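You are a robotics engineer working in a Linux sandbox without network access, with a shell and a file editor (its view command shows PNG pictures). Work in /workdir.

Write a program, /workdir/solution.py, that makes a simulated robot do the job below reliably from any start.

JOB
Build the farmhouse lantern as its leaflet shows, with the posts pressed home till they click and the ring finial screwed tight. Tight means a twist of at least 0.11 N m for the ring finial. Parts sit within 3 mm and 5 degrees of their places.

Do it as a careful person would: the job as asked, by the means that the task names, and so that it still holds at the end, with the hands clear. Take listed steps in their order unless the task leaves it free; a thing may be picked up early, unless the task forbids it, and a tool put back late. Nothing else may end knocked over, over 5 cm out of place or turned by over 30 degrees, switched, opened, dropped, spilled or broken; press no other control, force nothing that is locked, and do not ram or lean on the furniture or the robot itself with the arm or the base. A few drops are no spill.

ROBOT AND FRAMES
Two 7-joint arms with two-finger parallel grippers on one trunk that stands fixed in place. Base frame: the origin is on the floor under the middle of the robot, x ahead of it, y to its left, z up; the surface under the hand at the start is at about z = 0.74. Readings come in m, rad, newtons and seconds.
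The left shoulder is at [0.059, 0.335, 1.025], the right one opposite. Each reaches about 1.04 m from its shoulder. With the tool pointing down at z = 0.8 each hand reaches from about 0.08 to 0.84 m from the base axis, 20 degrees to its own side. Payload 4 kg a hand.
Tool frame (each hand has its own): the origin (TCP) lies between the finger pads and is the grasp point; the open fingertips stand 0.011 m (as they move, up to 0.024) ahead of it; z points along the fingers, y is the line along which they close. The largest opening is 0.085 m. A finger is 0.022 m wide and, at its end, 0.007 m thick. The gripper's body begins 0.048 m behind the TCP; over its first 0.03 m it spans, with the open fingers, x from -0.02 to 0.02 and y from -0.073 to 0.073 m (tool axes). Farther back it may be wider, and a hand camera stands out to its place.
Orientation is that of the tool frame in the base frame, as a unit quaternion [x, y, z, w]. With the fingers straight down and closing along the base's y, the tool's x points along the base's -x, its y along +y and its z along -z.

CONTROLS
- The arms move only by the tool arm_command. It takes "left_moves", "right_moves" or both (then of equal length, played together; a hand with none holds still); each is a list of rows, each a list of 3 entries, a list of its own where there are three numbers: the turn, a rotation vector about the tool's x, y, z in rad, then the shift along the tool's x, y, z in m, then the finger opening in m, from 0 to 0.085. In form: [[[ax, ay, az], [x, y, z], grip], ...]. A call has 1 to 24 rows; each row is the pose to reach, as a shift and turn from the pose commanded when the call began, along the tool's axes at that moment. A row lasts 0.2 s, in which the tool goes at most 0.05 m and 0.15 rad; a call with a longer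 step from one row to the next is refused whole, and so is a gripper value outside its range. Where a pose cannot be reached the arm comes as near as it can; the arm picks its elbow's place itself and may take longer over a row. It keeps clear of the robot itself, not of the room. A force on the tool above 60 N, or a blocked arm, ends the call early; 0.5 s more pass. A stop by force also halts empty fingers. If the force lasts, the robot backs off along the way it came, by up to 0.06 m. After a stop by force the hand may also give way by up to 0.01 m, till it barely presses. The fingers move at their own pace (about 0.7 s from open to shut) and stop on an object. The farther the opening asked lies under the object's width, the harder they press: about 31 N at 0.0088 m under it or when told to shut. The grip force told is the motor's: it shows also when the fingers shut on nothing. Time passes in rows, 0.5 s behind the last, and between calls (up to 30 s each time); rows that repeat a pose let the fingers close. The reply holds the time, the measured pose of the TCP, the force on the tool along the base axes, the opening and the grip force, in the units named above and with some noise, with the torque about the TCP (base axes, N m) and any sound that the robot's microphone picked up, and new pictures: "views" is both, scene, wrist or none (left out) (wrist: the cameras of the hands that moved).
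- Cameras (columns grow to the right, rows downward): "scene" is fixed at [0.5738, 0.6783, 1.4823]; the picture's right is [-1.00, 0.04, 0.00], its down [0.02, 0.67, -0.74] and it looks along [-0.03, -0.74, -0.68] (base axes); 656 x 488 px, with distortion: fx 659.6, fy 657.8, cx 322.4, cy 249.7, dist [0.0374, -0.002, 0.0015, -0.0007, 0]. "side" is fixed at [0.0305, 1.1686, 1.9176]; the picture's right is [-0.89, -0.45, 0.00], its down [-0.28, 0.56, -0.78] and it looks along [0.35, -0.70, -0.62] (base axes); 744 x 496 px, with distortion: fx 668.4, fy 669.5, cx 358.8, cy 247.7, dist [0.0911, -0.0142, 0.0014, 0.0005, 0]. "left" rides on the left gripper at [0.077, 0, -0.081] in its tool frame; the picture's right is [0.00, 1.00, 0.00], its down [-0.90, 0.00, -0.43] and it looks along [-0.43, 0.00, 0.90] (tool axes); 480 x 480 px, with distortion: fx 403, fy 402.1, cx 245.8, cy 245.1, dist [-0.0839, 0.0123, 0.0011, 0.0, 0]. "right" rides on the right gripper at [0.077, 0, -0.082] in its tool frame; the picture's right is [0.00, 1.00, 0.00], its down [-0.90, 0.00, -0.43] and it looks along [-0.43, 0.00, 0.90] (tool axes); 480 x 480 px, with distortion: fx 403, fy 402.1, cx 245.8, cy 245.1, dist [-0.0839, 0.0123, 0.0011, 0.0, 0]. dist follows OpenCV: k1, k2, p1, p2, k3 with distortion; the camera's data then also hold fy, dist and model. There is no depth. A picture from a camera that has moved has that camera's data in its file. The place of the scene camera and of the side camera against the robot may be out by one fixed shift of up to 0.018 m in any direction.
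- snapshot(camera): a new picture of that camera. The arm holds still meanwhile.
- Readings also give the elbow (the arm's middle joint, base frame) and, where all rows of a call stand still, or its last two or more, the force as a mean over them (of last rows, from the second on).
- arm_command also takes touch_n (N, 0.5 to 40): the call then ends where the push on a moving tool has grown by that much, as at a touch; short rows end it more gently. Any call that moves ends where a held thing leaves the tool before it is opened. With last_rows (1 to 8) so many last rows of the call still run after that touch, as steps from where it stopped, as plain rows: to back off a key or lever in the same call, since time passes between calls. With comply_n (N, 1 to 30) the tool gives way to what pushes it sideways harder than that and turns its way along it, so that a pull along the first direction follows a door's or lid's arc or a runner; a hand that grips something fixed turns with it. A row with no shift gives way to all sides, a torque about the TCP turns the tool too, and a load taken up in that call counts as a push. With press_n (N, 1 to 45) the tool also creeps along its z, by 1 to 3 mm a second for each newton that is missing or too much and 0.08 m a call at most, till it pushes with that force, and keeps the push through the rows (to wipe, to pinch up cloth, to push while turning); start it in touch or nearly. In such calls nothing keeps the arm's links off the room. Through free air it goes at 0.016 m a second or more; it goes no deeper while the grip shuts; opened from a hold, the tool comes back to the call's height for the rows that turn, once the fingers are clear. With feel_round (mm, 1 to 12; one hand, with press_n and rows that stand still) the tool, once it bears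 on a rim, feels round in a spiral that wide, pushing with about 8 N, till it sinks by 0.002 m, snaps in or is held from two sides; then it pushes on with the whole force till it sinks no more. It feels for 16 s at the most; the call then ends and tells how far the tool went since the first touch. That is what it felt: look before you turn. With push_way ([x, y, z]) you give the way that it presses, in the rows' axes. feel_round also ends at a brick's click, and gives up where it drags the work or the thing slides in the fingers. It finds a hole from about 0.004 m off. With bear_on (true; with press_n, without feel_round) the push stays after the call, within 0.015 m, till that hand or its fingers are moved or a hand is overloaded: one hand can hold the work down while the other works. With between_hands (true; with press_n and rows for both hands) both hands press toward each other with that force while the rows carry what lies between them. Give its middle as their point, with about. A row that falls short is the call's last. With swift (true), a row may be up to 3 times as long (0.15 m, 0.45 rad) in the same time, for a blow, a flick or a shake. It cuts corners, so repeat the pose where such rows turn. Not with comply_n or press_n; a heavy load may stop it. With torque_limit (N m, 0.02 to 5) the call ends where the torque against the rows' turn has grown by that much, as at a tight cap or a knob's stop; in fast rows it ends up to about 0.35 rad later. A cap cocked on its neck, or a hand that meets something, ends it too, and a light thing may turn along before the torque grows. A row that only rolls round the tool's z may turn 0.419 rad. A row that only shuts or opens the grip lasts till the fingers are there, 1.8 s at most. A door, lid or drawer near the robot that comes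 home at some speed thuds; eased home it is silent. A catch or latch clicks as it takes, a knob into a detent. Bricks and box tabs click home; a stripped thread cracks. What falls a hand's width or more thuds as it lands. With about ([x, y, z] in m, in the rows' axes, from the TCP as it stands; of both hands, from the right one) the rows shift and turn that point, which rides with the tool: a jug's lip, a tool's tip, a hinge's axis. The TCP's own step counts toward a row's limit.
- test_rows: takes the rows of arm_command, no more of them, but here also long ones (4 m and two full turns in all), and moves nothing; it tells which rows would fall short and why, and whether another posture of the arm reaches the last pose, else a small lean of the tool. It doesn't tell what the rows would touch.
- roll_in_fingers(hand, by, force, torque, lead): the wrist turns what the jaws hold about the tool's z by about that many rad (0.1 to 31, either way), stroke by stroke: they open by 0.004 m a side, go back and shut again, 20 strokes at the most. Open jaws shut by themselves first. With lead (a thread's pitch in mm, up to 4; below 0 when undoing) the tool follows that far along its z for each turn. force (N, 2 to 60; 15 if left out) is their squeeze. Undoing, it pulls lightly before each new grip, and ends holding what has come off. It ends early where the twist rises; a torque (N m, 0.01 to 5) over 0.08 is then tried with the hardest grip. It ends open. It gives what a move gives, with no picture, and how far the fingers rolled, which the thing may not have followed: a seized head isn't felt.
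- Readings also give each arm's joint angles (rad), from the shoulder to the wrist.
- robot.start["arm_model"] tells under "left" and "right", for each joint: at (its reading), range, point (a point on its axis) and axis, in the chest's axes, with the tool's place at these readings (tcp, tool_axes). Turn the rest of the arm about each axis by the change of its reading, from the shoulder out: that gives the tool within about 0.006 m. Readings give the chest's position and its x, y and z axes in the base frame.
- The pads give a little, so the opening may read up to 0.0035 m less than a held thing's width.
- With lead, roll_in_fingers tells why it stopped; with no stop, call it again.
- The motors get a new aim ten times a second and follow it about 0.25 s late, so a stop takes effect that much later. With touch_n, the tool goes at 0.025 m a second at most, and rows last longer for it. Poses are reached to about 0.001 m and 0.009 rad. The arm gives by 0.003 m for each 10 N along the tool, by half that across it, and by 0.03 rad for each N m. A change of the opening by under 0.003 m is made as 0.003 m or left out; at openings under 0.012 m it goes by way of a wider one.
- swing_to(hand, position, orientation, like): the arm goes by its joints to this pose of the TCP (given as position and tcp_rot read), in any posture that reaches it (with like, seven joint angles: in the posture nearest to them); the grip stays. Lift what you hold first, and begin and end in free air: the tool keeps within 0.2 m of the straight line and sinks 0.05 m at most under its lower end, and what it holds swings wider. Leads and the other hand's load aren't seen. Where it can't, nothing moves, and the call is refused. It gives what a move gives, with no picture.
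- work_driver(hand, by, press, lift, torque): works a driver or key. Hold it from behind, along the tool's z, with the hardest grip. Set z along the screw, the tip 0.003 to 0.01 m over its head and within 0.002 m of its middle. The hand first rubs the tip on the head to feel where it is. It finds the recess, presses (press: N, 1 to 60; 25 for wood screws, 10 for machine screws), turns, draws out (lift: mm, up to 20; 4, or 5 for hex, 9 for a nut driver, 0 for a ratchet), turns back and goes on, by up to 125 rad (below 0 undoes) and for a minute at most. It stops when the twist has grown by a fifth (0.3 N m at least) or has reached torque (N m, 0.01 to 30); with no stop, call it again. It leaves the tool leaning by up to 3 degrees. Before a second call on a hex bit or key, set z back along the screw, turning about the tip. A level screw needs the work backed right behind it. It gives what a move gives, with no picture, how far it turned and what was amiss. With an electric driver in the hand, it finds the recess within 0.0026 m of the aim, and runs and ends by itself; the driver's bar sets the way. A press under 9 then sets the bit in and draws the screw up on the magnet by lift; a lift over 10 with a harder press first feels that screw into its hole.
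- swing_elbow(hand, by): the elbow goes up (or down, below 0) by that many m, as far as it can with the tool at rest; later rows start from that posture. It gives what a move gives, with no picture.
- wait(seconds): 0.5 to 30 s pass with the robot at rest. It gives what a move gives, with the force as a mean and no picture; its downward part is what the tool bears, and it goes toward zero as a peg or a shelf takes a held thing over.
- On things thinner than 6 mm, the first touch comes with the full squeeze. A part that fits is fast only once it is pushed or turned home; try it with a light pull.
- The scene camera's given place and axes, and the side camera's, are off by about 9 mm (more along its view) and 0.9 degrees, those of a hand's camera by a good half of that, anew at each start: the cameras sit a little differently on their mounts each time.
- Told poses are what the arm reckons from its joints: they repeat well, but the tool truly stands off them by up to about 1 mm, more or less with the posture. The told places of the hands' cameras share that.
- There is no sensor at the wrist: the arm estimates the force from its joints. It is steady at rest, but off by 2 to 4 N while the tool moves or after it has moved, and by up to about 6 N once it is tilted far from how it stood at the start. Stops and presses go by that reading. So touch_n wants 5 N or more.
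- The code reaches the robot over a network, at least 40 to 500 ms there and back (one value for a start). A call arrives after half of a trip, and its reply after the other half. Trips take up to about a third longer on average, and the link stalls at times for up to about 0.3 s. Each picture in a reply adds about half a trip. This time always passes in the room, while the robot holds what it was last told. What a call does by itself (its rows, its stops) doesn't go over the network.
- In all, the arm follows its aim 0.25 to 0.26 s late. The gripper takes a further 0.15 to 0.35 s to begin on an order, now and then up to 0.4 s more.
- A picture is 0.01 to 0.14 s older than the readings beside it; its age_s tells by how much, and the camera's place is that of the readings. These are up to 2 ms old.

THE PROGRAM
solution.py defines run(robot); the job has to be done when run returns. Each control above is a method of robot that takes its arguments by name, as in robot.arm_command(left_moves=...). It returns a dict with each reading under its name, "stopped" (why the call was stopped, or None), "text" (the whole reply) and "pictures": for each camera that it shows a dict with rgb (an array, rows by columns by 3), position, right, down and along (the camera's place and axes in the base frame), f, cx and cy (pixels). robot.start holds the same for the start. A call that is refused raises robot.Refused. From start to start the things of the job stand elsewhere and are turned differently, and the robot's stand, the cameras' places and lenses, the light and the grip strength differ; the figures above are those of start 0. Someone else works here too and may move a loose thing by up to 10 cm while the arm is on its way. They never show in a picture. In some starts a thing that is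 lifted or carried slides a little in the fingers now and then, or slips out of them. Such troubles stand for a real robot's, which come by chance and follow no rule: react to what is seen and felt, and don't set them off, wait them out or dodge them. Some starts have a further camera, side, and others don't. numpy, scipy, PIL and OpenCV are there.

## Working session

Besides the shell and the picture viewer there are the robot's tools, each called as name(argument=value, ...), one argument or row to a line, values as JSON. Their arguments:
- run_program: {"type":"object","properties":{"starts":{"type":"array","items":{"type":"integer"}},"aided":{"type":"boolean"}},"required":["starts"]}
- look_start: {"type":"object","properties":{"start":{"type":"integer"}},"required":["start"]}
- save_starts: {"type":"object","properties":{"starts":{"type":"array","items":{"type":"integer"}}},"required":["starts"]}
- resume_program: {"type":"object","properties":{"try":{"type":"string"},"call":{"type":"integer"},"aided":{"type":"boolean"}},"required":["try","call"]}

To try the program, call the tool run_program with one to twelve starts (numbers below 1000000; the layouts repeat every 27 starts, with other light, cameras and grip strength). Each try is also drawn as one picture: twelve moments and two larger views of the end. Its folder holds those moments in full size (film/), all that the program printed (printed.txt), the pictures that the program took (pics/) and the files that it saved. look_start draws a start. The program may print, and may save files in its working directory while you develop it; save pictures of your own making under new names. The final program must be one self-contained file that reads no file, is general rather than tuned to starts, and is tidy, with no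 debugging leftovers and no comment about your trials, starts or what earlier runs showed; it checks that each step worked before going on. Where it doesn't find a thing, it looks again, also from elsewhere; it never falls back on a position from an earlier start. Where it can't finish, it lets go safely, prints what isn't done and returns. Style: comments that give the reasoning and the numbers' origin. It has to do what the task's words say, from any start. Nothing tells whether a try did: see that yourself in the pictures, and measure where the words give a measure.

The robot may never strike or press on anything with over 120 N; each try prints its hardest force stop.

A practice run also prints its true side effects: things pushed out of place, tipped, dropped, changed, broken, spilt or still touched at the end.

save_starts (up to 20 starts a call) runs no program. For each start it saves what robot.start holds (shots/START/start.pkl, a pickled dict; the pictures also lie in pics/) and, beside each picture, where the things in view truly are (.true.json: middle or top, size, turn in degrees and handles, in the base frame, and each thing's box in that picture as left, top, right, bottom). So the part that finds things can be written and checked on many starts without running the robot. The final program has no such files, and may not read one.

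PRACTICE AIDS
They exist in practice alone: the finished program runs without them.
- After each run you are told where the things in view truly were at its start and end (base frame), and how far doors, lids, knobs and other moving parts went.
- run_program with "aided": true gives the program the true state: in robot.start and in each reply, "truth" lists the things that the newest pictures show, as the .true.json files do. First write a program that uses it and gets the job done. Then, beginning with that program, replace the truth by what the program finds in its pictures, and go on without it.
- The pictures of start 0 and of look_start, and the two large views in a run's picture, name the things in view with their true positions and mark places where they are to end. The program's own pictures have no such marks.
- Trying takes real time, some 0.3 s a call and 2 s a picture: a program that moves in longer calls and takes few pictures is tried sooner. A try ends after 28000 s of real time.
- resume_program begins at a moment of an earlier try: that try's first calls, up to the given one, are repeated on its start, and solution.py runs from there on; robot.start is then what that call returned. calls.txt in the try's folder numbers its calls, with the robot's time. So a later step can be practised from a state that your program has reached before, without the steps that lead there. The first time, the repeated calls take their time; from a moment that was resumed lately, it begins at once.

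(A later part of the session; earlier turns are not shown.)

```bash
cd /workdir && cat src/f_scene.py
```

```text
# ------------------------------------------------------------------------------------------
# What is known of the table
# ------------------------------------------------------------------------------------------

class Part:
    """One part. Its pose is kept relative to its host: the hand that holds it, the base that it
    is fitted to, or nothing while it lies loose."""

    def __init__(self, kind, T):
        self.kind, self.host, self.local = kind, None, T
        self.width = 0.0      # between the pads, when it was taken
        self.anchor = None    # the part that carries it, once it is fitted
        self.place = None     # the middle of its seat, in that part's frame

    @property
    def T(self):
        return self.local if self.host is None else self.host.T @ self.local

    @property
    def middle(self):
        return apply(self.T, self.kind.shape.middle)

    def pass_to(self, host):
        self.local = self.T if host is None else inv(host.T) @ self.T
        self.host = host

    def settle(self, T):
        """Whatever a fit says, a fitted part sits level and within its play, give or take 0.5 mm."""
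        home, play = self.anchor.T @ self.place, self.kind.play + 0.5 * MM
        error = inv(home) @ T
        self.local = inv(self.host.T) @ home @ upright(np.clip(error[:3, 3], -play, play) * [1, 1, 0], yaw_of(error))

    def body(self):
        return Body(self.kind.shape.solids, self.T)


def board_shape():
    """Origin: the middle of the top face. Its rear edge merges with the leaflet's foot."""
    s = Shape()
    s.solid(box(165, 420, -9, 0))
    s.edge((-165, -420, 0), (-165, 420, 0), Z, -X)
    for side in (1, -1):
        s.edge((-165, side * 420, 0), (165, side * 420, 0), Z, side * Y)
    return s


BOARD = board_shape()
# Round the board: the table, the leaflet on its stand behind it, and the wall to its right.
TABLE = [Solid(box(520, 900, -60, -9))]
LEAFLET = [Solid(box(100, 215, -9, -3, 268), box(15, 215, 250, 260, 353))]
WALL = [Solid(box(1000, 50, -100, 1500, 0, -660))]
# On the board: a pin, and two rails, on which loose parts may lie askew.
FIXTURES = [Solid(circle(3, 0, -130, -118, 8), circle(3, 8.5, -130, -118, 8))] + [Solid(box(35, 4, 0, 8, 75, y)) for y in (-281, -389)]
TRUNK = [Solid(box(200, 450, 0, 900))]
UNSEEN = [Solid(box(330, 700, 0, 160))]   # as high as a post in its rack
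# The racks hold posts and panels by their lowest 16 mm, and the disc lies on a block.
STANDS = {POST: [Solid(box(18, 18, -16, 0))], PANEL: [Solid(box(12, 55, 0, 15))], DISC: [Solid(box(14, 14, -8, 0))]}
LIFTED = {POST: 4 * MM, DISC: 8 * MM}
KIT = [(FRAME, 1), (ROOF, 1), (WREATH, 1), (CANDLE, 1), (PANEL, 4), (POST, 4), (HOLDER, 1), (DISC, 1), (FINIAL, 1)]


def shaken(view, turn_sigma=0.08 * DEG, shift_sigma=0.6 * MM):
    """A view's chain with the error of the arm's told pose as an unknown."""
    return [view.chain[0], Unknown(np.eye(4), turn_sigma, shift_sigma)] + view.chain[1:]


# A fitted pose, the share of its edges that the pictures show, and how much edge there should be.
Fit = namedtuple("Fit", "T edges length")


class Scene:
    # Silhouette and edges score up to 1 each. Together, parts in place score 1.3 to 2, or less when
    # half hidden; a part of another kind scores up to 1.3, and chance fits stay under 0.95.
    SURE, LIKELY, POSSIBLE = 1.45, 1.15, 0.95
    CELL = 0.05

    def __init__(self, table_height):
        self.board = shift(0.6, 0, table_height + 9 * MM)
        self.base = None
        self.parts, self.stands = [], []
        self.wary, self.last_seen = True, None

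    def loose(self, kind=None):
        return [p for p in self.parts if p.host is None and p is not self.base and kind in (None, p.kind)]

    def fitted(self, *kinds):
        return [p for p in self.parts if p.host is self.base and (p.kind in kinds or not kinds)]

    def missing(self):
        return [kind for kind, count in KIT if sum(p.kind is kind for p in self.parts) < count]

    def others(self, *but):
        return [p.body() for p in self.parts if p not in but]

    def obstacles(self, *but):
        """All that a hand has to keep off. While a part is missing it may be anywhere on the table."""
        return ([Body(p.kind.shape.solids, p.T, 2 * MM if p.host is None else 0) for p in self.parts if p not in but]
                + [Body(TABLE + BOARD.solids, self.board), Body(LEAFLET, self.board, 8 * MM), Body(WALL, self.board, 20 * MM),
                   Body(FIXTURES, self.board, 1.5 * MM), Body(TRUNK, np.eye(4))] + self.stands + [Body(UNSEEN, self.board)] * self.wary)

    def scans(self, views, kind, *but):
        known = self.others(*but) + ([Body(LEAFLET, self.board)] if self.base else [])
        return [Scan(view, kind.colour, known) for view in views]

    def keen_scans(self, views, kind, *but):
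        """Scans that also show a part where it lies in front of parts of another colour."""
        known = [p for p in self.parts if p not in but]
        alike, foils = ([p.body() for p in known if (p.kind.colour == kind.colour) == same] for same in (True, False))
        return [Scan(view, kind.colour, alike + [Body(LEAFLET, self.board)], foils) for view in views]

    def resting(self, kind, T):
        """The pose, moved up or down to lie on the board or the table."""
        corners = apply(T, kind.shape.corners)
        on_board = (np.abs(apply(inv(self.board), corners)[:, :2]) < BOARD.corners.max(0)[:2]).all(1) | (self.base is None)
        lift = (self.board[2, 3] - np.where(on_board, 0, 9 * MM) - corners[:, 2]).max()
        return raised(T, lift + (LIFTED.get(kind, 0) if tilt_of(T) < 0.3 else 0))

    def guesses(self, kind, scans, rests, centre, radius):
        """Where the silhouettes of a kind fit the views best, over all places and turns."""
        shape, found = kind.shape, []
        steps = np.arange(-radius, radius + 1e-6, self.CELL)
        cells = [centre + [x, y, 0] for x in steps for y in steps if 0.25 < centre[0] + x < self.board[0, 3] + 0.35]
        for rest in rests:
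            lying = rest @ shift(-shape.middle)
            period = 2 * np.pi if tilt_of(rest) > 0.3 else 2 * np.pi / kind.turns if kind.turns else 1e-3
            # Turn in steps that move the outermost point by 5 mm.
            count = int(np.ceil(period * norm(apply(lying, shape.corners)[:, :2]).max() / (5 * MM)))
            for cell in cells:
                first = self.resting(kind, upright(cell) @ lying)
                for scan in scans:
                    if scan.promising(shape, first, 0.6 * self.CELL):
                        turned = [turn_about(cell, Z * period * k / count) @ first for k in range(count)]
                        found += sorted((scan.slide(shape, T, 0.6 * self.CELL) for T in turned), key=lambda f: -f[0])[:2]
        distinct = []
        for score, T in sorted(found, key=lambda f: -f[0]):
            if score > 0.25 and all(not self.alike(kind, T, other) for other in distinct):
                distinct.append(T)
        return distinct

    @staticmethod
    def alike(kind, A, B, distance=8 * MM, angle=20 * DEG):
        return norm(apply(A, kind.shape.middle) - apply(B, kind.shape.middle)) < distance and apart(kind.nearest(A, B), B)[1] < angle

    def fitting(self, kind, T, views, others, spread, lean):
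        """Fit a loose part's edges, starting from a guess."""
        middle = apply(T, kind.shape.middle)
        moved = Unknown(shift(middle), [lean, lean, 10 * DEG], [spread, spread, 0.7 * MM + lean * 0.02])
        chain = [moved, shift(-middle) @ T]
        sights = [Sight(view, kind.shape, backwards(shaken(view)) + chain, others) for view in views]
        sights = [sight for sight in sights if len(sight.samples) > 10]
        if not sights:
            return Fit(T, 0.0, 1.0)
        first = np.clip(max(1.2 * spread * s.view.focal[0] / norm(s.view.T[:3, 3] - middle) for s in sights), 4, 20)
        fit(sights, np.geomspace(first, 1.5, 8))
        return Fit(product(chain), agreement(sights, 1.5), sum(sight.vote.sum() for sight in sights if len(sight.samples)))

    def refine(self, kind, T, views, but=(), spread=5 * MM):
        """The best fit near a guess. Most parts lie flat, so a fit that is free to tilt has to be
        clearly better. Edges that run side by side can trap a fit, so a poor one starts anew."""
        others, middle = self.others(*but), apply(T, kind.shape.middle)
        best = self.fitting(kind, T, views, others, spread, spread * 1.2 * DEG / MM)
        down = min((rest[2, :3] for rest in kind.rests), key=lambda up: angle_between(T[:3, :3] @ up, Z))
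        flat = self.resting(kind, turn_about(middle, rotvec(swing(T[:3, :3] @ down, Z))) @ T)
        if apart(flat, T)[1] < 12 * DEG and abs(apply(flat, kind.shape.middle) - middle)[2] < 8 * MM:
            bonus, radius = 0.06, norm((apply(flat, kind.shape.corners) - middle)[:, :2]).max()
            steps = [shift(4 * MM * np.array(way)) for way in ((0, 0, 0), X, -X, Y, -Y)]
            steps += [turn_about(middle, Z * by * MM / radius) for by in (5, -5, 10)]
            for step in steps:
                again = self.fitting(kind, step @ flat, views, others, min(spread, 3 * MM), 0.2 * DEG)
                if again.edges + bonus > best.edges:
                    best, bonus = again, -0.06
                if best.edges > 0.85:
                    break
        return best

    def refine_askew(self, kind, T, views, but=(), spread=5 * MM):
        """As refine, but a part that fits poorly may also lie across the board's edge or lean on
        something. With so many starts, false fits agree by up to 0.75. What stands in a rack can't
        lean, though a post may be turned far otherwise, and a panel seen edge-on always fits poorly."""
        best, others = self.refine(kind, T, views, but, spread), self.others(*but)

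        def best_of(start, turns):
            starts = [self.resting(kind, turn_about(apply(start, kind.shape.middle), by * DEG) @ start) for by in turns]
            return max((self.fitting(kind, S, views, others, 4 * MM, 8 * DEG) for S in starts), key=lambda found: found.edges)

        if kind is POST and best.edges < 0.8:
            best = max([best] + [self.refine(kind, T @ turn(Z * by * DEG), views, but, spread) for by in (30, -30)], key=lambda found: found.edges)
        if best.edges > (0.45 if kind in (POST, PANEL) and tilt_of(best.T) < 5 * DEG else 0.8):
            return best
        leaning = best_of(best.T, [by * level(way * DEG) for by in (15, 30) for way in range(0, 360, 45)])
        leaning = best_of(leaning.T, [by * Z for by in (0, 10, -10, 20, -20)])
        return leaning if leaning.edges > max(best.edges + 0.12, 0.78) else best

    def coloured(self, part, T, views):
        """Whether a part at this pose has its colour wherever it is in sight. Of a true one 0.65 has, or more."""
        points = apply(T, np.vstack([(solid.points + solid.middle) / 2 for solid in part.kind.shape.solids]))
        seen = [sample(view.colours[part.kind.colour], view.project(points))[~view.hidden(points, self.others(part)) & view.inside(view.project(points))]
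                for view in views]
        return np.concatenate(seen + [[0.5]]).mean() > 0.3

    def gone(self, part, view):
        """Whether a view shows plainly that a part is not where it was."""
        score, share = verdict(self.scans([view], part.kind, part), part.kind.shape, part.T)
        return share > 0.6 and score < 0.2 and self.fitting(part.kind, part.T, [view], self.others(part), 2 * MM, 2 * DEG).edges < 0.35

    def stray(self, kind, views, scans, centre, reach):
        """The best fit near a point of a part that may lie anyhow, so long as something bears it; or None.
        Of two fits that agree alike, the one that accounts for more edges is the true one, or else
        the more upright one. Flat parts look the same upside down."""
        others, shape = self.others(), kind.shape
        room = Room(others + self.stands + [Body(TABLE + BOARD.solids + FIXTURES, self.board)])

        def borne(T):
            return room.gap(shape.solids, T, 20 * MM) < 8 * MM and room.distances(apply(T, shape.corners)).min() > -8 * MM

        def best_of(starts, known=()):
            fits = [self.fitting(kind, T, views, others, 4 * MM, 6 * DEG) for T in starts if len(kind.rests) > 1 or T[2, 2] > 0]
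            fits = [found for found in fits if found.edges > 0.5 and borne(found.T)] + list(known)
            longest = max((found.length for found in fits), default=1.0)
            return max(fits, default=None, key=lambda found: (found.edges - 0.4) * found.length / longest
                       + 0.5 * verdict(scans, shape, found.T)[0] + 0.05 * found.T[2, 2])

        # A silhouette hardly tells one end from the other, or how a part is turned about its own axis.
        best = best_of(T @ turn_about(shape.middle, X * by) for T in tumbled(scans, kind, centre, reach, 8) for by in (0, np.pi))
        return best and best_of((best.T @ turn(Z * by * DEG) for by in (0, 15, -15, 30, -30)), [best])

    def strays(self, kind, views):
        """Parts that lie on or against other things, wherever their colour clumps over the table: how well
        silhouette and edges fit, and the pose. Being so free, such fits agree 0.08 better by chance."""
        x, z, size = self.board[0, 3], self.board[2, 3], np.ptp(kind.shape.corners, axis=0).max()
        grid = lattice(*(np.arange(low, high, 8 * MM) for low, high in ((0.25, x + 0.25), (-0.6, 0.6), (z - 5 * MM, z + 0.26))))
        scans = self.keen_scans(views, kind)
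        fits = [self.stray(kind, views, scans, centre, max(24 * MM, 0.3 * size)) for centre in clumps(scans, grid, size, 3)]
        return [(verdict(scans, kind.shape, found.T)[0], found.edges - 0.08, found.T) for found in fits if found and found.edges > 0.6]

    def seek(self, kind, views, bar, count=1, fallen=False):
        """The poses of up to so many parts of a kind that the views show and nothing accounts for."""
        rests = kind.rests if fallen or kind is FINIAL else kind.rests[:1]
        scans = self.scans(views, kind)
        fits = [self.refine(kind, self.resting(kind, T), views) for T in self.guesses(kind, scans, rests, self.board[:3, 3], 0.65)[:2 * count + 3]]
        judged = [(verdict(scans, kind.shape, T)[0], edges, T) for T, edges, _ in fits]
        if fallen and sum(score > 0.6 and edges > 0.8 for score, edges, _ in judged) < count:
            judged += self.strays(kind, views)
        judged = [(score + edges, T) for score, edges, T in judged if score > 0.45 and edges > 0.35 and score + edges > bar]
        found, known = [], [p.T for p in self.parts if p.kind is kind]
        for _, T in sorted(judged, key=lambda j: -j[0]):
            if all(Room([Body(kind.shape.solids, other)]).gap(kind.shape.solids, T, MM) > -MM for other in known + found):
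                found.append(T)
        return found[:count]

    def take_stock(self, views, bars=(SURE, LIKELY), fallen=False):
        """Add the parts that are missing and that the views show. Sure ones go first, and of those
        the large ones, so that their pixels are accounted for before the others are looked for."""
        for bar in bars:
            for kind, count in KIT:
                lacking = count - sum(p.kind is kind for p in self.parts)
                if lacking:
                    self.parts += [Part(kind, T) for T in self.seek(kind, views, bar, lacking, fallen)]

    def levelled(self, T):
        """A pose of the base, set flat on the board, with its x axis the one that points ahead."""
        return upright([*T[:2, 3], self.board[2, 3] + 24 * MM], wrap(yaw_of(T), np.pi / 2))

    def calibrate(self, views):
        """Fit the base and both cameras' mounts together. Each view alone would let a mount's
        error pass for a shift of the base; views from several sides tell the two apart. From afar
        a camera's turn and shift look much the same, so then its own hand's pads join in."""
        base = Unknown(self.levelled(self.base.T), [0.05 * DEG, 0.05 * DEG, 3 * DEG], [10 * MM, 10 * MM, 3 * MM])
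        mounts = {view.hand: Unknown(view.hand.mount, 0.6 * DEG, 6 * MM) for view in views}
        pads = {hand: Unknown(np.eye(4), 0.1 * DEG, 0.25 * MM) for hand in mounts}
        for view in views:
            view.chain[1] = mounts[view.hand]
        far = [Sight(view, BASE.shape, backwards(shaken(view, 0.05 * DEG, 0.5 * MM)) + [base]) for view in views]
        fit(far, np.geomspace(20, 2, 8))
        near = [Sight(View(view.picture, view.chain), PADS, [Inverse(mounts[view.hand]), pads[view.hand]]) for view in views]
        fit(far + near, np.geomspace(24, 1.5, 12))
        for view in views:
            view.hand.mount = view.chain[1] = mounts[view.hand].T
        self.base.local = base.T
        return min(agreement(far), agreement(near))

    def find_board(self, views):
        """The base stands near the middle of the board, squared to it."""
        board = Unknown(upright(self.base.T[:3, 3] - 24 * MM * Z, wrap(yaw_of(self.base.T), np.pi / 2)) @ shift(20 * MM * X),
                        [1e-4, 1e-4, 3 * DEG], [20 * MM, 20 * MM, 1e-4])
        fit([Sight(view, BOARD, backwards(shaken(view)) + [board]) for view in views], (25, 18, 12, 8, 5, 3, 2))
        self.board = board.T

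    def lantern_guesses(self, views):
        """Poses from which to fit the lantern: where it was, round about there, since its many
        upright edges can trap a fit, and where its silhouette shows."""
        here, built = self.levelled(self.base.T), [self.base] + self.fitted()
        yield here
        yield from (here @ upright(10 * MM * level(k * np.pi / 3), yaw * DEG) for yaw in (0, -7, 7) for k in range(6))
        shape = Shape()
        for part in built:
            for solid in part.kind.shape.solids:
                shape.solid(apply(inv(self.base.T) @ part.T, solid.corners) / MM)
        kind = Kind("lantern", shape, "any", 4, [-Z])
        yield from self.guesses(kind, self.scans(views, kind, *built), [turn(Z * (yaw_of(here) - np.pi / 4))], here[:3, 3], 0.1)[:12]

    def follow_lantern(self, views):
        """Fit the base anew, with all that is built on it. False if it isn't to be seen."""
        best, found = 0.65, None
        for guess in self.lantern_guesses(views):
            base = Unknown(self.levelled(guess), [0.05 * DEG, 0.05 * DEG, 5 * DEG], [10 * MM, 10 * MM, 1 * MM])
            chains = {self.base: [base], **{part: [base, part.local] for part in self.fitted()}}
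            bodies = {part: Body(part.kind.shape.solids, product(chains.get(part, [part.T]))) for part in self.parts}
            eyes = [backwards(shaken(view)) for view in views]
            sights = [Sight(view, part.kind.shape, eye + chain, [body for p, body in bodies.items() if p is not part])
                      for part, chain in chains.items() if part.kind.colour == "white" for view, eye in zip(views, eyes)]
            fit(sights, np.geomspace(12, 1.5, 8))
            if agreement(sights) > best:
                best, found = agreement(sights), base.T
            if best > 0.8:
                break
        if found is not None:
            self.base.local = found
        return found is not None

    def bare_spots(self, view, count=3):
        """Places on the board with room round them, on which a picture shows nothing, not even a shadow's edge."""
        grid = apply(self.board, [(x, y, 0) for x in np.arange(-0.12, 0.121, 0.02) for y in np.arange(-0.38, 0.381, 0.02)])
        room = Room(self.others() + self.stands + [Body(FIXTURES, self.board), Body([Solid(box(110, 110, -24, 200))], self.base.T)])
        room = room.distances(grid + 10 * MM * Z).min(1)
        light = cv2.GaussianBlur(np.log(view.image.mean(2) + 6), (0, 0), 1.0)
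        edges = cv2.morphologyEx(light, cv2.MORPH_GRADIENT, np.ones((5, 5)))
        pixels = view.project(grid[:, None] + np.vstack([circle(r, 0, count=24) for r in (3, 8, 13, 18, 23)]) * MM)
        cost = sample(edges, pixels).max(1) / 0.03 + np.maximum(0.07 - room, 0) / 0.008 + np.maximum(grid[:, 0] - 0.6, 0) / 0.06
        spots = []
        for k in np.argsort(cost):
            if room[k] > 0.03 and view.inside(pixels[k]).all() and all(norm(grid[k] - spot) > 0.05 for spot in spots):
                spots.append(grid[k])
        return spots[:count]
```

```bash
cd /workdir && cat src/d_arm.py
```

```text
# ------------------------------------------------------------------------------------------
# The arms
# ------------------------------------------------------------------------------------------

WIDE_OPEN = 0.085


@lru_cache(maxsize=None)
def finger_solids(opening_mm):
    """Both fingers with their links, pads first, in the tool's frame (from side views of a hand)."""
    half, tip = opening_mm / 2, fingertip(opening_mm * MM) / MM
    knuckle, heel = (half + 7.5, tip - 44.5), (half + 25.5, tip - 51)
    crank = np.array([56.9, -65.2]) + np.array([5.2, -24.4]) * opening_mm / 85

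    def link(half_x, side, *joints):
        return Solid([(x, side * (y + dy), z + dz) for x in (half_x, -half_x) for y, z in joints
                      for dy, dz, _ in circle(6, 0, count=6)])

    solids = [Solid(box(11, 3.5, tip - 37.5, tip, 0, side * (half + 3.5))) for side in (1, -1)]
    for side in (1, -1):
        solids += [Solid(box(10.5, 3, tip - 40, tip - 6, 0, side * (half + 10))), link(14, side, knuckle, heel),
                   link(19.5, side, knuckle, (13.2, -77.5)), link(14, side, heel, crank), link(19.5, side, crank, (30, -84))]
    return solids


PALM = [Solid(box(20, 22, -60, -48), box(20, 42, -96, -75)),
        Solid(circle(39, -250, count=12), circle(39, -95, count=12)),
        Solid(box(15, 23, -117, -78, -40)),
        Solid([(x, y, z) for y in (15, -15) for x, z in ((37, -125), (37, -112), (64, -90), (89, -79), (100, -101), (75, -115))]),
        Solid(box(26, 47, -163, -134, 56))]


def pads_shape():
    """The outlines of the dark pads, 1.5 mm thick, when the fingers are wide open. Their corners are rounded."""
    s, half, tip = Shape(dark=True), WIDE_OPEN / MM / 2, fingertip(WIDE_OPEN) / MM
    for side in (1, -1):
        s.edge((-7, side * half, tip), (7, side * half, tip), -side * Y, Z)
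        s.edge((-11, side * half, tip - 5), (-11, side * half, tip - 33), -side * Y, -X)
        s.edge((11, side * (half + 1.5), tip - 5), (11, side * (half + 1.5), tip - 33), X, side * Y)
    return s


PADS = pads_shape()
ROLLING_HAND = [Solid(circle(108, -170, count=16), circle(108, -75, count=16), circle(50, 25, count=16))]


def hand_solids(opening):
    return finger_solids(int(round(opening / MM))) + PALM


def tool_pose(place, yaw, lean):
    """Fingers down, the camera on the side that yaw points to, the fingers tipped that way by lean."""
    return upright(place, yaw) @ turn(X * np.pi) @ turn(Y * lean)


class Arm:
    """The geometry of one arm: a ball joint at the shoulder, an elbow and a ball joint at the
    wrist. The real one has offsets of some mm, which is near enough to choose postures by."""

    GIRTH = 0.05
    SWIVELS = np.array([0, 25, -20]) * DEG   # the elbow, outward from straight above

    def __init__(self, start, name):
        model = start["arm_model"][name]
        joints = np.array(model["point"] + [model["tcp"]])
        self.side = 1 if name == "left" else -1
        self.shoulder = np.array(start["chest position"]) + [joints[0, 0], joints[0, 1], joints[1, 2]]
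        self.upper, self.fore, self.wrist = norm(np.diff(joints[1::2], axis=0))
        # The last 6 mm of the full stretch take the elbow through 15 degrees; it lags there.
        self.reach = self.upper + self.fore - 0.007
        self.limits = np.array(model["range"])[:, 1]
        self.signs = np.array([-1, 1, 1, 1, 1, 1, 1] if name == "left" else [1, 1, -1, 1, -1, 1, -1])
        self.links = [[Solid(circle(self.GIRTH / MM, -40, count=8), circle(self.GIRTH / MM, length / MM + 40, count=8))]
                      for length in (self.upper, self.fore, 0.03)]
        self.shunned = []   # postures that the robot wouldn't swing to, or in which a grasp has failed
        # Out of the other hand's way, and above all that can stand on the table.
        self.parked = self.postures(tool_pose((0.36, self.side * 0.41, 1.1), self.side * 15 * DEG, 10 * DEG)[None, None])[0][0, 0]

    def forward(self, joints):
        """For rows of joint angles: the places of shoulder, elbow and wrist, and the tool's pose."""
        t = np.atleast_2d(joints) * self.signs
        upper = Rotation.from_euler("ZY", t[:, :2])
        fore = upper * Rotation.from_euler("ZY", t[:, 2:4])
        hand = fore * Rotation.from_euler("ZYZ", t[:, 4:] + [0, 0, np.pi])
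        elbow = self.shoulder + upper.apply(Z) * self.upper
        wrist = elbow + fore.apply(Z) * self.fore
        tools = np.tile(np.eye(4), (len(t), 1, 1))
        tools[:, :3, :3], tools[:, :3, 3] = hand.as_matrix(), wrist + hand.apply(Z) * self.wrist
        return np.stack([np.broadcast_to(self.shoulder, elbow.shape), elbow, wrist], 1), tools

    def elbow(self, span, swivel):
        """The elbow's place for a place of the wrist, both counted from the shoulder."""
        stretch, along = np.minimum(norm(span), self.reach)[..., None], unit(span)
        ahead = np.minimum((self.upper ** 2 - self.fore ** 2 + stretch ** 2) / (2 * stretch), self.upper)
        above = unit(Z - along * along[..., 2:])
        outward = np.cross(above, along) * self.side
        return ahead * along + np.sqrt(self.upper ** 2 - ahead ** 2) * (np.cos(swivel) * above + np.sin(swivel) * outward)

    def backward(self, tools, swivel, flip):
        """Joint angles for tool poses, and how far the wrist is from the shoulder."""
        span = tools[:, :3, 3] - tools[:, :3, 2] * self.wrist - self.shoulder
        elbow = self.elbow(span, swivel)
        back = np.where((elbow[:, :2] * span[:, :2]).sum(1) < 0, -1, 1)
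        first = np.c_[heading(elbow * back[:, None]), back * np.arccos(unit(elbow)[:, 2])]
        upper = Rotation.from_euler("ZY", first)
        f = upper.inv().apply(unit(span - elbow))
        second = np.c_[heading(f), np.arccos(np.clip(f[:, 2], -1, 1))]
        M = (upper * Rotation.from_euler("ZY", second)).inv().as_matrix() @ tools[:, :3, :3]
        third = np.c_[heading(M[:, :, 2] * flip), flip * np.arccos(np.clip(M[:, 2, 2], -1, 1)),
                      np.arctan2(-flip * M[:, 2, 1], flip * M[:, 2, 0])]
        return np.c_[first, second, third] * self.signs, norm(span)

    def strain(self, joints, stretch):
        """How awkward postures are. Near a joint's end, at full stretch and where two axes line
        up, straight moves make the elbow wander off or fall short."""
        q = np.abs(joints)
        cost = ((q[:, 2] / 1.2) ** 2 + (q[:, 4] / 1.8) ** 2 + (q[:, 6] / 2.1) ** 4 + (q[:, 5] / 1.9) ** 8
                + 3 * np.exp(-(q[:, 5] / 0.3) ** 2) + 0.7 * np.exp(-(q[:, 1] / 0.15) ** 2)
                + (np.maximum(stretch - self.reach + 0.04, 0) / 0.028) ** 2
                + sum(1.5 * (np.abs(joints - shunned).max(1) < 0.3) for shunned in self.shunned))
        return np.where((q > self.limits - 0.12).any(1) | (stretch > self.reach + 1e-4), np.inf, cost)

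    def postures(self, tools):
        """For rows of tool poses that lie on a short way each: the least awkward joint angles that
        follow the way, and their strain (inf: out of reach)."""
        count, stops = tools.shape[:2]
        ways = [self.backward(tools.reshape(-1, 4, 4), swivel, flip) for swivel in self.SWIVELS for flip in (1, -1)]
        joints = np.array([way[0] for way in ways]).reshape(-1, count, stops, 7)
        costs = np.array([self.strain(*way) for way in ways]).reshape(-1, count, stops).max(2)
        costs = np.where(np.ptp(joints, axis=2).max(2) < 1, costs, np.inf) + np.repeat(np.abs(self.SWIVELS), 2)[:, None]
        best = costs.argmin(0), np.arange(count)
        return joints[best], costs[best]

    def following(self, tool, joints):
        """The joint angles that a straight move from this posture to a pose nearby ends in, or None."""
        (shoulder, elbow, wrist), = self.forward(joints)[0]
        along = unit(wrist - shoulder)
        above = unit(Z - along * along[2])
        swivel = np.arctan2((elbow - shoulder) @ np.cross(above, along) * self.side, (elbow - shoulder) @ above)
        ways = [self.backward(tool[None], swivel, flip) for flip in (1, -1)]
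        q, stretch = min(ways, key=lambda way: norm(way[0][0] - joints))
        return q[0] if np.isfinite(self.strain(q, stretch)[0]) and np.abs(q[0] - joints).max() < 1.2 else None

    def eased(self, tools, pivots, most):
        """Tool poses, leant about points toward the shoulder as far as the arm's reach and the
        wrist's bend ask for."""
        wrists = tools[..., :3, 3] - tools[..., :3, 2] * self.wrist
        span = wrists - self.shoulder
        axis = np.cross(span, wrists - pivots)
        too_far = 1.08 * (norm(span) - self.reach + 0.5 * MM) * norm(span) / np.maximum(norm(axis), 1e-6)
        too_bent = np.arccos((unit(span - self.elbow(span, 0.0)) * tools[..., :3, 2]).sum(-1).clip(-1, 1)) - self.limits[5] + 0.14
        lean = np.clip(np.maximum(too_far, too_bent), 0, most)
        R = Rotation.from_rotvec((unit(axis) * lean[..., None]).reshape(-1, 3)).as_matrix().reshape(tools.shape[:-2] + (3, 3))
        leant = tools.copy()
        leant[..., :3, 3] -= pivots
        leant[..., :3, :] = R @ leant[..., :3, :]
        leant[..., :3, 3] += pivots
        return leant

    def balls(self, places, tool):
        """Centres of balls that fill the arm from above the shoulder to the hand."""
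        stops = np.vstack([places, backed(tool, self.wrist - 0.06)[:3, 3]])
        return np.vstack([np.linspace(a, b, n) for a, b, n in zip(stops, stops[1:], (9, 7, 2))])[2:]

    def limbs(self, joints, tool, opening, padding=0.0):
        """The bodies of the arm and the hand in a posture."""
        stops = np.vstack([self.forward(joints)[0][0], tool[:3, 3]])
        return [Body(hand_solids(opening), tool, padding)] + [
            Body(link, shift(a) @ swing(Z, b - a), padding) for link, a, b in zip(self.links, stops, stops[1:])]


class Robot:
    """The line to the robot: the newest readings, and what the microphone has picked up."""

    def __init__(self, robot):
        self.robot, self.readings, self.clicks = robot, robot.start, 0
        self.hands = Hand(self, "left"), Hand(self, "right")

    def call(self, control, **arguments):
        try:
            reply = getattr(self.robot, control)(**arguments)
        except self.robot.Refused as refusal:
            raise NoWay(f"{control} was refused: {refusal}") from refusal
        if "left_position" in reply:
            self.readings = reply
        heard = [line for line in reply["text"].splitlines() if line.startswith("heard")]
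        self.clicks += any("snap" in line or "click" in line for line in heard)
        return reply


class Hand(Arm):
    """One arm as it stands, with its camera, and the ways to move it."""

    def __init__(self, line, name):
        start = line.readings
        super().__init__(start, name)
        self.line, self.name = line, name
        self.order = WIDE_OPEN
        self.load = None
        self.lens = start["pictures"][name]
        self.told_mount = inv(self.T) @ camera_pose(self.lens)
        self.mount = self.told_mount
        self.note_aim(None)

    def reading(self, what):
        return np.array(self.line.readings[f"{self.name}_{what}"])

    @property
    def T(self):
        return pose(Rotation.from_quat(self.reading("tcp_rot")).as_matrix(), self.reading("position"))

    @property
    def joints(self):
        return self.reading("joint angles")

    @property
    def opening(self):
        return float(self.reading("opening"))

    @property
    def is_parked(self):
        return apart(self.T, self.forward(self.parked)[1][0])[0] < 20 * MM

    @property
    def other(self):
        return next(hand for hand in self.line.hands if hand is not self)

    def bodies(self, padding=0.0):
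        return self.limbs(self.joints, self.T, self.opening, padding)

    def view(self, picture):
        """The camera's axes are told to one more decimal than the tool's, so they give the turn."""
        tool = pose(camera_pose(picture)[:3, :3] @ self.told_mount[:3, :3].T, self.T[:3, 3])
        view = View(picture, [tool, self.mount], [Body(finger_solids(int(round(self.opening / MM))), tool)] + self.other.bodies())
        view.hand = self
        return view

    def aimed(self, target, distance, yaw, lean):
        """The tool pose from which the camera looks straight at a point."""
        T = tool_pose((0, 0, 0), yaw, lean)
        return shift(target - apply(T @ self.mount, distance * Z)) @ T

    def look(self):
        return self.view(self.line.call("snapshot", camera=self.name)["pictures"][self.name])

    def outcome(self, reply):
        """True if the move ended at the touch or the twist that was asked for; other stops raise."""
        stopped = reply["stopped"] or ""
        if stopped and "asked" not in stopped:
            raise Mishap(stopped)
        if self.load and self.opening < self.load.width - 4.5 * MM:
            raise Mishap(f"the {self.load.kind.name} has slipped out")
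        return bool(stopped)

    def play(self, poses, **options):
        """Go through these poses, one a row. True if that ended at a touch or a twist asked for."""
        for first in range(0, len(poses), 24):
            these = poses[first:first + 24]
            steps = [to_six(inv(self.aim) @ T) for T in these]
            rows = [[step[:3].tolist(), step[3:].tolist(), self.order] for step in steps]
            reply = self.line.call("arm_command", **{f"{self.name}_moves": rows}, **options)
            self.note_aim(None if reply["stopped"] or "press_n" in options else these[-1], norm(steps[-1][3:]) > 1 * MM)
            if self.outcome(reply):
                return True
        return False

    def note_aim(self, asked, moved=True):
        """Rows count from the commanded pose, which isn't told. The joints move in steps of 0.1
        degrees, so each move lands about 0.4 mm off it by chance. Undoing the last such error
        would only add it to the next; the mean over several moves tells the commanded pose."""
        distance, angle = (np.inf, np.inf) if asked is None else apart(asked, self.T)
        if distance > 2 * MM or angle > 0.6 * DEG:
            self.aim, self.landings = self.T, 1
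        else:
            self.landings = min(self.landings + moved, 6)
            self.aim = between(asked, self.T, moved / self.landings)

    def glide(self, *stops, step=0.02, turn_step=0.08, **options):
        """Straight lines through these poses, so far and so much round in each row."""
        poses = [self.aim]
        for stop in stops:
            start = poses[-1]
            distance, angle = apart(start, stop)
            count = max(1, int(np.ceil(max(distance / step, angle / turn_step))))
            poses += [between(start, stop, (k + 1) / count) for k in range(count)]
        return self.play(poses[1:], **options)

    @property
    def rolled(self):
        """How far the wrist stands from its middle, turning about the fingers."""
        return self.joints[6] * self.signs[6]

    @property
    def twist(self):
        """The torque against a clockwise roll."""
        return -self.reading("moment") @ self.T[:3, 2]

    def roll(self, angle, step, **options):
        count = int(np.ceil(abs(angle) / step - 1e-6))
        return self.play([self.aim @ turn(Z * angle * (k + 1) / count) for k in range(count)], **options)

    def press(self, force, rows=6):
        """Push straight down. The push stays until the hand is moved."""
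        self.play([self.aim] * rows, press_n=force, push_way=(-self.T[2, :3]).tolist())

    def grip(self, opening):
        if abs(opening - self.order) > 1e-4:
            self.order = float(np.clip(opening, 0.0, WIDE_OPEN))
            self.play([self.aim])

    def swing_to(self, T, joints):
        """The robot refuses a swing that comes near itself. Rows along the same path are never
        refused, but may fall short or end in another posture. True if the swing was made."""
        quaternion = Rotation.from_matrix(T[:3, :3]).as_quat()
        try:
            reply = self.line.call("swing_to", hand=self.name, position=T[:3, 3].tolist(), orientation=quaternion.tolist(), like=joints.tolist())
        except NoWay:
            self.shunned.append(joints)
            for stop in [*self.forward(np.linspace(self.joints, joints, 13)[1:-1])[1], T]:
                self.glide(stop)
                if apart(self.T, stop)[0] > 10 * MM:
                    break
            return False
        self.note_aim(None)
        self.outcome(reply)
        return True


def camera_pose(picture):
    u, _, v = np.linalg.svd(np.c_[picture["right"], picture["down"], picture["along"]])
    return pose(u @ v, picture["position"])
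```

```bash
cd /workdir && for d in runs/02[0-7]_*; do [ -f $d/log.txt ] && grep -H -B3 "left the tool\|slipped\|held thing" $d/log.txt | grep -v "press\b" | cut -c1-190 | tail -8; done | head -120
```

```text
runs/021_start111/log.txt-[130 276s]      refine ring finial edges 0.87 colour [0.78 1.  ] moved [ 0.   -0.14 -0.02  0.43  0.2   0.03] vs truth [2.  1.2 0.3] tilt 98.8/99
runs/021_start111/log.txt-[132 278s]      refine ring finial edges 0.88 colour [0.76 1.  ] moved [-0.08  0.01 -3.4  -0.4   0.1  -0.53] vs truth [2.3 0.6 0.2] tilt 98.9/99
runs/021_start111/log.txt-[134 281s]      refine ring finial edges 0.83 colour [0.77 0.96] moved [-0.49 -0.02 -0.22 -0.05 -0.28 -0.49] vs truth [2.7 0.3 0.3] tilt 99.4/99
runs/021_start111/log.txt:[136 285s]      arm_command right stopped in row 4 (right hand): the held thing left  F [0.1, 0.4, -0.9]
runs/021_start111/log.txt:[136 285s] standing the finial up: stopped in row 4 (right hand): the held thing left the tool; the commanded pose is now the measured one
runs/021_start116/log.txt-[387 668s]      arm_command left stopped in row 4 (left hand): the force on the too  F [-0.3, -0.4, 0.5]
runs/021_start116/log.txt-[387 668s]      sink False feet [1.03 0.44 5.68] turn [0.1  0.38 0.05]
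runs/021_start116/log.txt-[388 669s] post 4: the post doesn't go in
runs/021_start116/log.txt:[391 676s]      swing_to left stopped (left hand): the held thing left the tool; ['heard: thud'] F [-0.6, -0.5, -0.8]
runs/021_start116/log.txt:[391 676s] post 4: stopped (left hand): the held thing left the tool; the commanded pose is now the measured one
runs/022_start111/log.txt:[519 972s]      swing_to right stopped (right hand): the held thing left the tool  F [0.3, -0.5, 0.8]
runs/022_start111/log.txt:[519 972s] ring finial: stopped (right hand): the held thing left the tool; the commanded pose is now the measured one
--
runs/022_start111/log.txt-[625 1224s] ring finial: the finial isn't tight
runs/022_start111/log.txt-[626 1224s]      arm_command right  ['right hand out of reach, approached as far as the arm can: row 1 (row 1: joint 6, 7 at its end (1 is at the shoulder); short b
runs/022_start111/log.txt-[630 1233s]      arm_command right  ['right hand out of reach, approached as far as the arm can: row 2 (row 2: joint 6, 7 at its end (1 is at the shoulder); short b
runs/022_start111/log.txt:[634 1238s]      arm_command right stopped in row 4 (right hand): the held thing left  F [0.2, 0.2, -0.6]
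runs/022_start111/log.txt:[634 1238s] ring finial: stopped in row 4 (right hand): the held thing left the tool; the commanded pose is now the measured one
runs/025_start141/log.txt-[268 578s]      arm_command left stopped in row 9 (left hand): the force on the too  F [-2.3, -0.5, 1.1]
runs/025_start141/log.txt-[269 581s]      arm_command left  ['heard: snap'] F [-6.9, 2.0, 26.2]
runs/025_start141/log.txt:[270 582s]      arm_command left stopped in row 4 (left hand): the held thing left   F [-0.9, -0.4, -1.6]
runs/025_start141/log.txt:[270 582s] pressing post 3 home: stopped in row 4 (left hand): the held thing left the tool; the commanded pose is now the measured one
runs/027_start172/log.txt-[143 284s]      arm_command left stopped in row 12 (left hand): the force on the to  F [-0.2, 0.2, -0.4]
runs/027_start172/log.txt-[144 287s]      arm_command left  ['heard: snap'] F [-2.0, 5.1, 26.2]
runs/027_start172/log.txt:[145 288s]      arm_command left stopped in row 5 (left hand): the held thing left   F [0.2, 0.8, -0.4]
runs/027_start172/log.txt:[145 288s] pressing post 1 home: stopped in row 5 (left hand): the held thing left the tool; the commanded pose is now the measured one
runs/027_start173/log.txt-[345 666s]      refine_askew panel edges 0.92 colour [0.7 1. ] moved [ 0.02 -0.14 -0.01  0.75  0.44  0.01] 
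runs/027_start173/log.txt-[347 668s]      refine_askew panel edges 0.93 colour [0.7 1. ] moved [-0.    0.04  0.1  -0.23 -1.05 -0.72] 
runs/027_start173/log.txt-[349 671s]      refine_askew panel edges 0.85 colour [0.8  0.92] moved [ 0.04  0.01 -0.06 -0.44  2.28  0.27] 
runs/027_start173/log.txt:[352 675s]      arm_command left stopped in row 6 (left hand): the held thing left   F [-0.4, -1.4, -1.5]
runs/027_start173/log.txt:[352 675s] panel 4: stopped in row 6 (left hand): the held thing left the tool; the commanded pose is now the measured one
runs/027_start186/log.txt-[333 609s]      refine_askew panel edges 0.91 colour [0.71 1.  ] moved [ 0.04 -0.02  0.04  0.18  0.45 -0.29] 
runs/027_start186/log.txt-[335 611s]      refine_askew panel edges 0.88 colour [0.79 0.95] moved [ 0.02 -0.05 -0.04  0.1  -0.26 -0.63] 
runs/027_start186/log.txt-[337 615s]      take width 5.5 in hand [ 0.   -0.41  0.    0.11  0.    0.22]
runs/027_start186/log.txt:[339 624s]      swing_to left stopped (left hand): the held thing left the tool; ['heard: thud, thud'] F [-0.1, -0.4, 0.2]
runs/027_start186/log.txt:[339 624s] panel 4: stopped (left hand): the held thing left the tool; the commanded pose is now the measured one
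runs/027_start188/log.txt-[23 113s]      refine_askew candle holder edges 0.82 colour [0.83 1.  ] moved [ 0.   -0.02  0.55  0.07  0.09 -0.  ] 
runs/027_start188/log.txt-[25 116s]      refine_askew candle holder edges 0.73 colour [0.83 1.  ] moved [ 0.01  0.    0.87  0.   -0.16  0.13] 
runs/027_start188/log.txt-[28 123s]      take width 53.0 in hand [ 0.    0.38  0.   -0.3   0.    0.01]
runs/027_start188/log.txt:[29 125s]      swing_to right stopped (right hand): the held thing left the tool  F [0.1, 4.1, -0.6]
runs/027_start188/log.txt:[29 125s] candle holder: stopped (right hand): the held thing left the tool; the commanded pose is now the measured one
```

```bash
cd /workdir && cat src/g_plan.py
```

```text
# ------------------------------------------------------------------------------------------
# Choosing ways and grasps
# ------------------------------------------------------------------------------------------

CLEAR = 25 * MM   # swings begin and end this far from everything: the arm's model is good to 6 mm


class Way:
    """A straight way from a tight place into the clear, and the least gap of the hand along it."""

    def __init__(self, tools, joints, gap):
        self.tools, self.joints, self.gap = tools, joints, gap


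class Space:
    """The room as one hand finds it, with a given opening and perhaps a load (solids, and their
    pose in the tool's frame)."""

    LEVERS = np.array([1.0, 1.0, 0.75, 0.75, 0.45, 0.45, 0.15])   # how far a joint's radian moves things

    def __init__(self, hand, room, opening, load=None):
        self.hand, self.room, self.solids, self.load = hand, room, hand_solids(opening), load

    def gaps(self, tool, places, enough=CLEAR):
        """The gap of the robot's own parts, and that of the load too. The arm keeps 15 mm more."""
        arm = self.room.distances(self.hand.balls(places, tool)).min() - self.hand.GIRTH - 15 * MM
        own = self.room.gap(self.solids, tool, min(arm, enough))
        return own, self.room.gap(self.load.solids, tool @ self.load.T, own) if self.load else own

    def gap(self, tool, joints):
        return self.gaps(tool, self.hand.forward(joints)[0][0])[1]

    def way_out(self, tool, joints, direction, pivot=None, least=0.0, worst=0.0):
        """The way along a direction till all is clear, at least so far. None if the arm can't
        follow it or the hand's gap falls under worst."""
        steps = np.arange(0, 0.3, 8 * MM)[:, None] * direction
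        tools = np.array([shift(step) @ tool for step in steps])
        tools = self.hand.eased(tools, steps + (tool[:3, 3] if pivot is None else pivot), 25 * DEG)
        tightest = CLEAR
        for k, T in enumerate(tools):
            joints = self.hand.following(T, joints)
            if joints is None:
                return None
            own, both = self.gaps(T, self.hand.forward(joints)[0][0])
            tightest = min(tightest, own)
            if tightest < worst:
                return None
            if both >= CLEAR and norm(steps[k]) >= least:
                return Way(list(tools[:k + 1]), joints, tightest)
        return None

    def free(self, start, goal, margin):
        """Whether a swing is clear, and direct enough for swing_to to make it as one."""
        places, tools = self.hand.forward(np.linspace(start, goal, int(np.abs(goal - start) @ self.LEVERS / 0.01) + 2))
        path = tools[:, :3, 3]
        chord = path[-1] - path[0]
        nearest = path[0] + np.clip((path - path[0]) @ chord / (chord @ chord + 1e-9), 0, 1)[:, None] * chord
        if norm(path - nearest).max() > 0.16 or path[:, 2].min() < min(path[0, 2], path[-1, 2]) - 0.035:
            return False
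        # Nothing on the hand moves faster than the corners of a box round it and its load.
        corners = np.einsum("nij,kj->nki", tools[:, :3, :3], box(0.1, 0.1, -0.3, 0.15)) + path[:, None]
        gone = np.r_[0, np.cumsum(norm(np.diff(corners, axis=0)).max(1))]
        k = 0
        while k < len(tools):
            gap = self.gaps(tools[k], places[k], 0.07)[1]
            if gap < margin:
                return False
            k = max(k + 1, np.searchsorted(gone, gone[k] + gap - margin + 6 * MM) - 1)
        return True

    def route(self, start, goal):
        """The postures to swing through, by way of raised and drawn-in ones where need be, or None."""
        first, last = (self.gap(self.hand.forward(q)[1][0], q) for q in (start, goal))
        if last < 14 * MM:
            return None
        margin = min(15 * MM, first - 5 * MM, last - 5 * MM)
        if self.free(start, goal, margin):
            return [goal]
        ends = np.array([start, (start + goal) / 2, goal])
        lifts = [(0, -up, 0, bend, 0, 0, 0) for up, bend in ((0, 0), (0.15, 0.08), (0.35, 0.1), (0.6, 0.2), (0.5, 0.5))]
        chance = np.random.default_rng(0).normal((0, -0.3, 0, 0.2, 0, 0, 0), (0.2, 0.15, 0.1, 0.2, 0.2, 0.3, 0.2), (8, 7))
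        vias = [self.hand.parked, *(ends[:, None] + np.vstack([lifts, chance])).reshape(-1, 7)]
        for q, tool in zip(ends, self.hand.forward(ends)[1]):
            vias += [self.hand.following(self.hand.eased(raised(tool, up), tool[:3, 3] + up * Z, 30 * DEG), q) for up in (0.06, 0.12, 0.2)]
        vias = np.array([q for q in vias if q is not None])
        # swing_to finds no way to a straight wrist, nor to an arm that is folded up against the trunk.
        vias[:, 5], vias[:, 3] = np.copysign(np.maximum(np.abs(vias[:, 5]), 0.5), vias[:, 5]), vias[:, 3].clip(0.3, 2.1)
        stops = [start, goal] + [q for q, tool in zip(vias, self.hand.forward(vias)[1])
                                 if (np.abs(q) < self.hand.limits - 0.05).all() and self.gap(tool, q) >= CLEAR
                                 and all(np.abs(q - shunned).max() > 0.2 for shunned in self.hand.shunned)]

        def effort(i, j):
            return (i != j) * (1 + np.abs(stops[i] - stops[j]).max())

        queue, reached = [(0.0, 0.0, [0])], set()
        while queue:
            _, spent, path = heapq.heappop(queue)
            here = path[-1]
            if here in reached or (here and not self.free(stops[path[-2]], stops[here], margin)):
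                continue
            if here == 1:
                return [stops[k] for k in path[1:]]
            reached.add(here)
            for k in set(range(len(stops))) - reached:
                heapq.heappush(queue, (spent + effort(here, k) + effort(k, 1), spent + effort(here, k), path + [k]))
        return None


class Stance:
    """A hand at a part: the part's pose T (turned to suit the grasp), the opening of the empty
    fingers, the way back along them, and the way up with the part."""

    def __init__(self, T, opening, back, up, cost):
        self.T, self.opening, self.back, self.up, self.cost = T, opening, back, up, cost


class Site:
    """A place where a hand is to take or leave a part, which is to go straight up or down for so far."""

    SLACKS = ((10 * MM, 0.0), (6 * MM, 0.3), (3.5 * MM, 1.0))   # between pad and part, and the cost of so little

    def __init__(self, hand, kind, grasps, T, straight, bodies, cant=1):
        self.hand, self.kind, self.grasps, self.poses = hand, kind, grasps, T @ kind.spins
        self.without, self.within = Room(bodies), Room(bodies + [Body(kind.shape.solids, T)])
        self.pivot = apply(T, kind.feet.mean(0))
        self.tools = self.poses[None] @ np.array([grasp.T for grasp in grasps])[:, None]
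        ways = np.stack([self.tools, raised(self.tools, straight)], 2)
        leant = hand.eased(ways, self.pivot + np.outer([0, straight], Z), cant * kind.cant)
        joints, strains = hand.postures(leant.reshape(-1, 2, 4, 4))
        self.joints = joints[:, 0].reshape(len(grasps), -1, 7)
        self.strains = strains.reshape(len(grasps), -1) + 2 * np.abs(leant - ways).max((2, 3, 4)) / DEG
        self.chosen = {}

    def appraise(self, g, s):
        grasp, tool, joints = self.grasps[g], self.tools[g, s], self.joints[g, s]
        load = Body(self.kind.shape.solids, inv(grasp.T))
        if Space(self.hand, self.without, grasp.width).gap(tool, joints) < 0.8 * MM:
            return None
        options = []
        for slack, cost in self.SLACKS:
            opening = min(grasp.width + 2 * slack, WIDE_OPEN)
            gap = Space(self.hand, self.within, opening).gap(tool, joints)
            options += [(cost + tightness(gap), opening)] * bool(gap > 0.8 * MM)
        for cost, opening in sorted(options):
            back = Space(self.hand, self.within, opening).way_out(tool, joints, -tool[:3, 2], least=70 * MM, worst=0.8 * MM)
            if back:
                up = Space(self.hand, self.without, grasp.width, load).way_out(tool, joints, Z, self.pivot, worst=0.8 * MM)
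                return up and Stance(self.poses[s], opening, back, up, self.strains[g, s] + cost + tightness(up.gap))
        return None

    def best(self, g):
        """A good stance for a grasp. None costs less than its strain, which ends the search."""
        if g not in self.chosen:
            best = None
            for tried, s in enumerate(np.argsort(self.strains[g])):
                if self.strains[g, s] >= (best.cost - 0.1 * tried if best else np.inf):
                    break
                stance = self.appraise(g, s)
                if stance and (best is None or stance.cost < best.cost):
                    best = stance
            self.chosen[g] = best
        return self.chosen[g]


def tightness(gap):
    """Poses of parts are good to about 1 mm, so gaps begin to matter at 4 mm."""
    return (max(4 * MM - gap, 0) / (2 * MM)) ** 2


class Plan:
    """Which hand takes which part how, and how it leaves it."""

    def __init__(self, hand, part, grasp, take, leave):
        self.hand, self.part, self.grasp, self.take, self.leave = hand, part, grasp, take, leave


def crossing(scene, hand, part):
    """A hand that reaches across the lantern is in the other's way."""
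    return 2.0 * ((part.T[1, 3] - scene.base.T[1, 3]) * hand.side < -0.08)


def best_plan(scene, hands, parts, grasps, goals, straight):
    """The cheapest plan to bring one of these parts to one of these poses, or None."""
    kind, choices = parts[0].kind, []
    for hand in hands:
        ends = [Site(hand, kind, grasps, goal, straight, scene.obstacles(*parts[:len(parts) == 1])) for goal in goals]
        for part in parts:
            origin = Site(hand, kind, grasps, part.T, 20 * MM, scene.obstacles(part))
            choices += [(crossing(scene, hand, part) + grasp.cost, origin.strains[g].min() + end.strains[g].min(), g, part, origin, end)
                        for end in ends for g, grasp in enumerate(grasps)]
    best, least = None, np.inf
    for cost, strain, g, part, origin, end in sorted(choices, key=lambda choice: choice[0] + choice[1]):
        if cost + strain >= least - 0.2:
            break
        take = origin.best(g)
        leave = take and end.best(g)
        if leave and cost + take.cost + leave.cost < least:
            best, least = Plan(origin.hand, part, grasps[g], take, leave), cost + take.cost + leave.cost
    return best


def held_plan(scene, hand, goals, straight):
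    """The cheapest plan to leave what a hand holds, as it holds it, at one of these poses, or None.
    With no other grip to choose, the part may lean twice as far as usual."""
    part = hand.load
    grasp = Grasp(inv(part.local), part.width, 0.0)
    stances = [Site(hand, part.kind, [grasp], goal, straight, scene.obstacles(part), cant=2).best(0) for goal in goals]
    leave = min(filter(None, stances), key=lambda stance: stance.cost, default=None)
    return leave and Plan(hand, part, grasp, None, leave)


def meetings(hands, grips, middle):
    """Poses of a part at which both hands, in these grips, reach it at ease from their own sides,
    with the joint angles of both. Low ones come first, since a fall from there does less harm."""
    left, right = grips if hands[0].side > 0 else grips[::-1]
    facing = swing(left[:3, 2] - right[:3, 2], -Y) @ shift(-middle)
    places = [(x, y, z) for x in (0.42, 0.52) for y in (-0.2, 0, 0.2) for z in (0.92, 1.02, 1.12)]
    poses = np.array([shift(place) @ turn(Y * roll * DEG) @ facing for place in places for roll in range(0, 360, 30)])
    (one, strain), (two, other_strain) = (hand.postures((poses @ grip)[:, None]) for hand, grip in zip(hands, grips))
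    costs = strain + other_strain + 8 * poses[:, 2, 3]
    return [(poses[k], one[k, 0], two[k, 0]) for k in np.argsort(costs)[:40] if np.isfinite(costs[k])]


def handover_plans(scene, hands, part, goal, straight):
    """Two plans, in which one hand lifts a fallen part and the other takes it over; or None."""
    kind, bodies, pairs = part.kind, scene.obstacles(part), []

    def stances(hand, grasps, T, height):
        site = Site(hand, kind, grasps, T, height, bodies)
        found = [(grasp, site.best(g)) for g, grasp in enumerate(grasps) if grasp.cost < 4.1]
        return sorted(((grasp.cost + stance.cost, grasp, stance) for grasp, stance in found if stance), key=lambda f: f[0])

    for both in (hands, hands[::-1]):
        firsts = stances(both[0], kind.lifts, part.T, 20 * MM)[:12]
        seconds = stances(both[1], kind.grasps, goal, straight)[:8] if firsts else []
        pairs += [(a[0] + b[0], both, a, b, spin) for a in firsts for b in seconds for spin in kind.spins[::1 if kind.turns else 3]]
    for _, (giver, taker), (_, first, take), (_, second, leave), spin in sorted(pairs, key=lambda pair: pair[0]):
        grips = first.T, spin @ second.T
        shut = first.width, second.width
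        open_ = [min(width + 14 * MM, WIDE_OPEN) for width in shut]
        if any(Room([Body(hand_solids(a), grips[0])]).gap(hand_solids(b), grips[1], CLEAR) < 4 * MM
               for a, b in (shut, (shut[0], open_[1]), (open_[0], shut[1]))):
            continue
        for T, *joints in meetings((giver, taker), grips, kind.shape.middle):
            tools, held = [T @ grip for grip in grips], Body(kind.shape.solids, T)
            if Space(giver, Room(bodies), shut[0], Body(held.solids, inv(grips[0]))).gap(tools[0], joints[0]) < CLEAR:
                continue

            def way(k, hand, other, padding, worst):
                room = Room(bodies + [held] + other.limbs(joints[1 - k], tools[1 - k], shut[1 - k], padding))
                return Space(hand, room, open_[k]).way_out(tools[k], joints[k], -tools[k][:3, 2], least=70 * MM, worst=worst)

            back = way(0, giver, taker, 0.0, 2 * MM) and way(1, taker, giver, 0.0, 2 * MM) and way(1, taker, giver, 20 * MM, -np.inf)
            if back:
                return (Plan(giver, part, first, take, Stance(T, open_[0], None, Way(tools[:1], joints[0], CLEAR), 0.0)),
                        Plan(taker, part, second, Stance(T @ spin, open_[1], back, None, 0.0), leave))
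    return None
```

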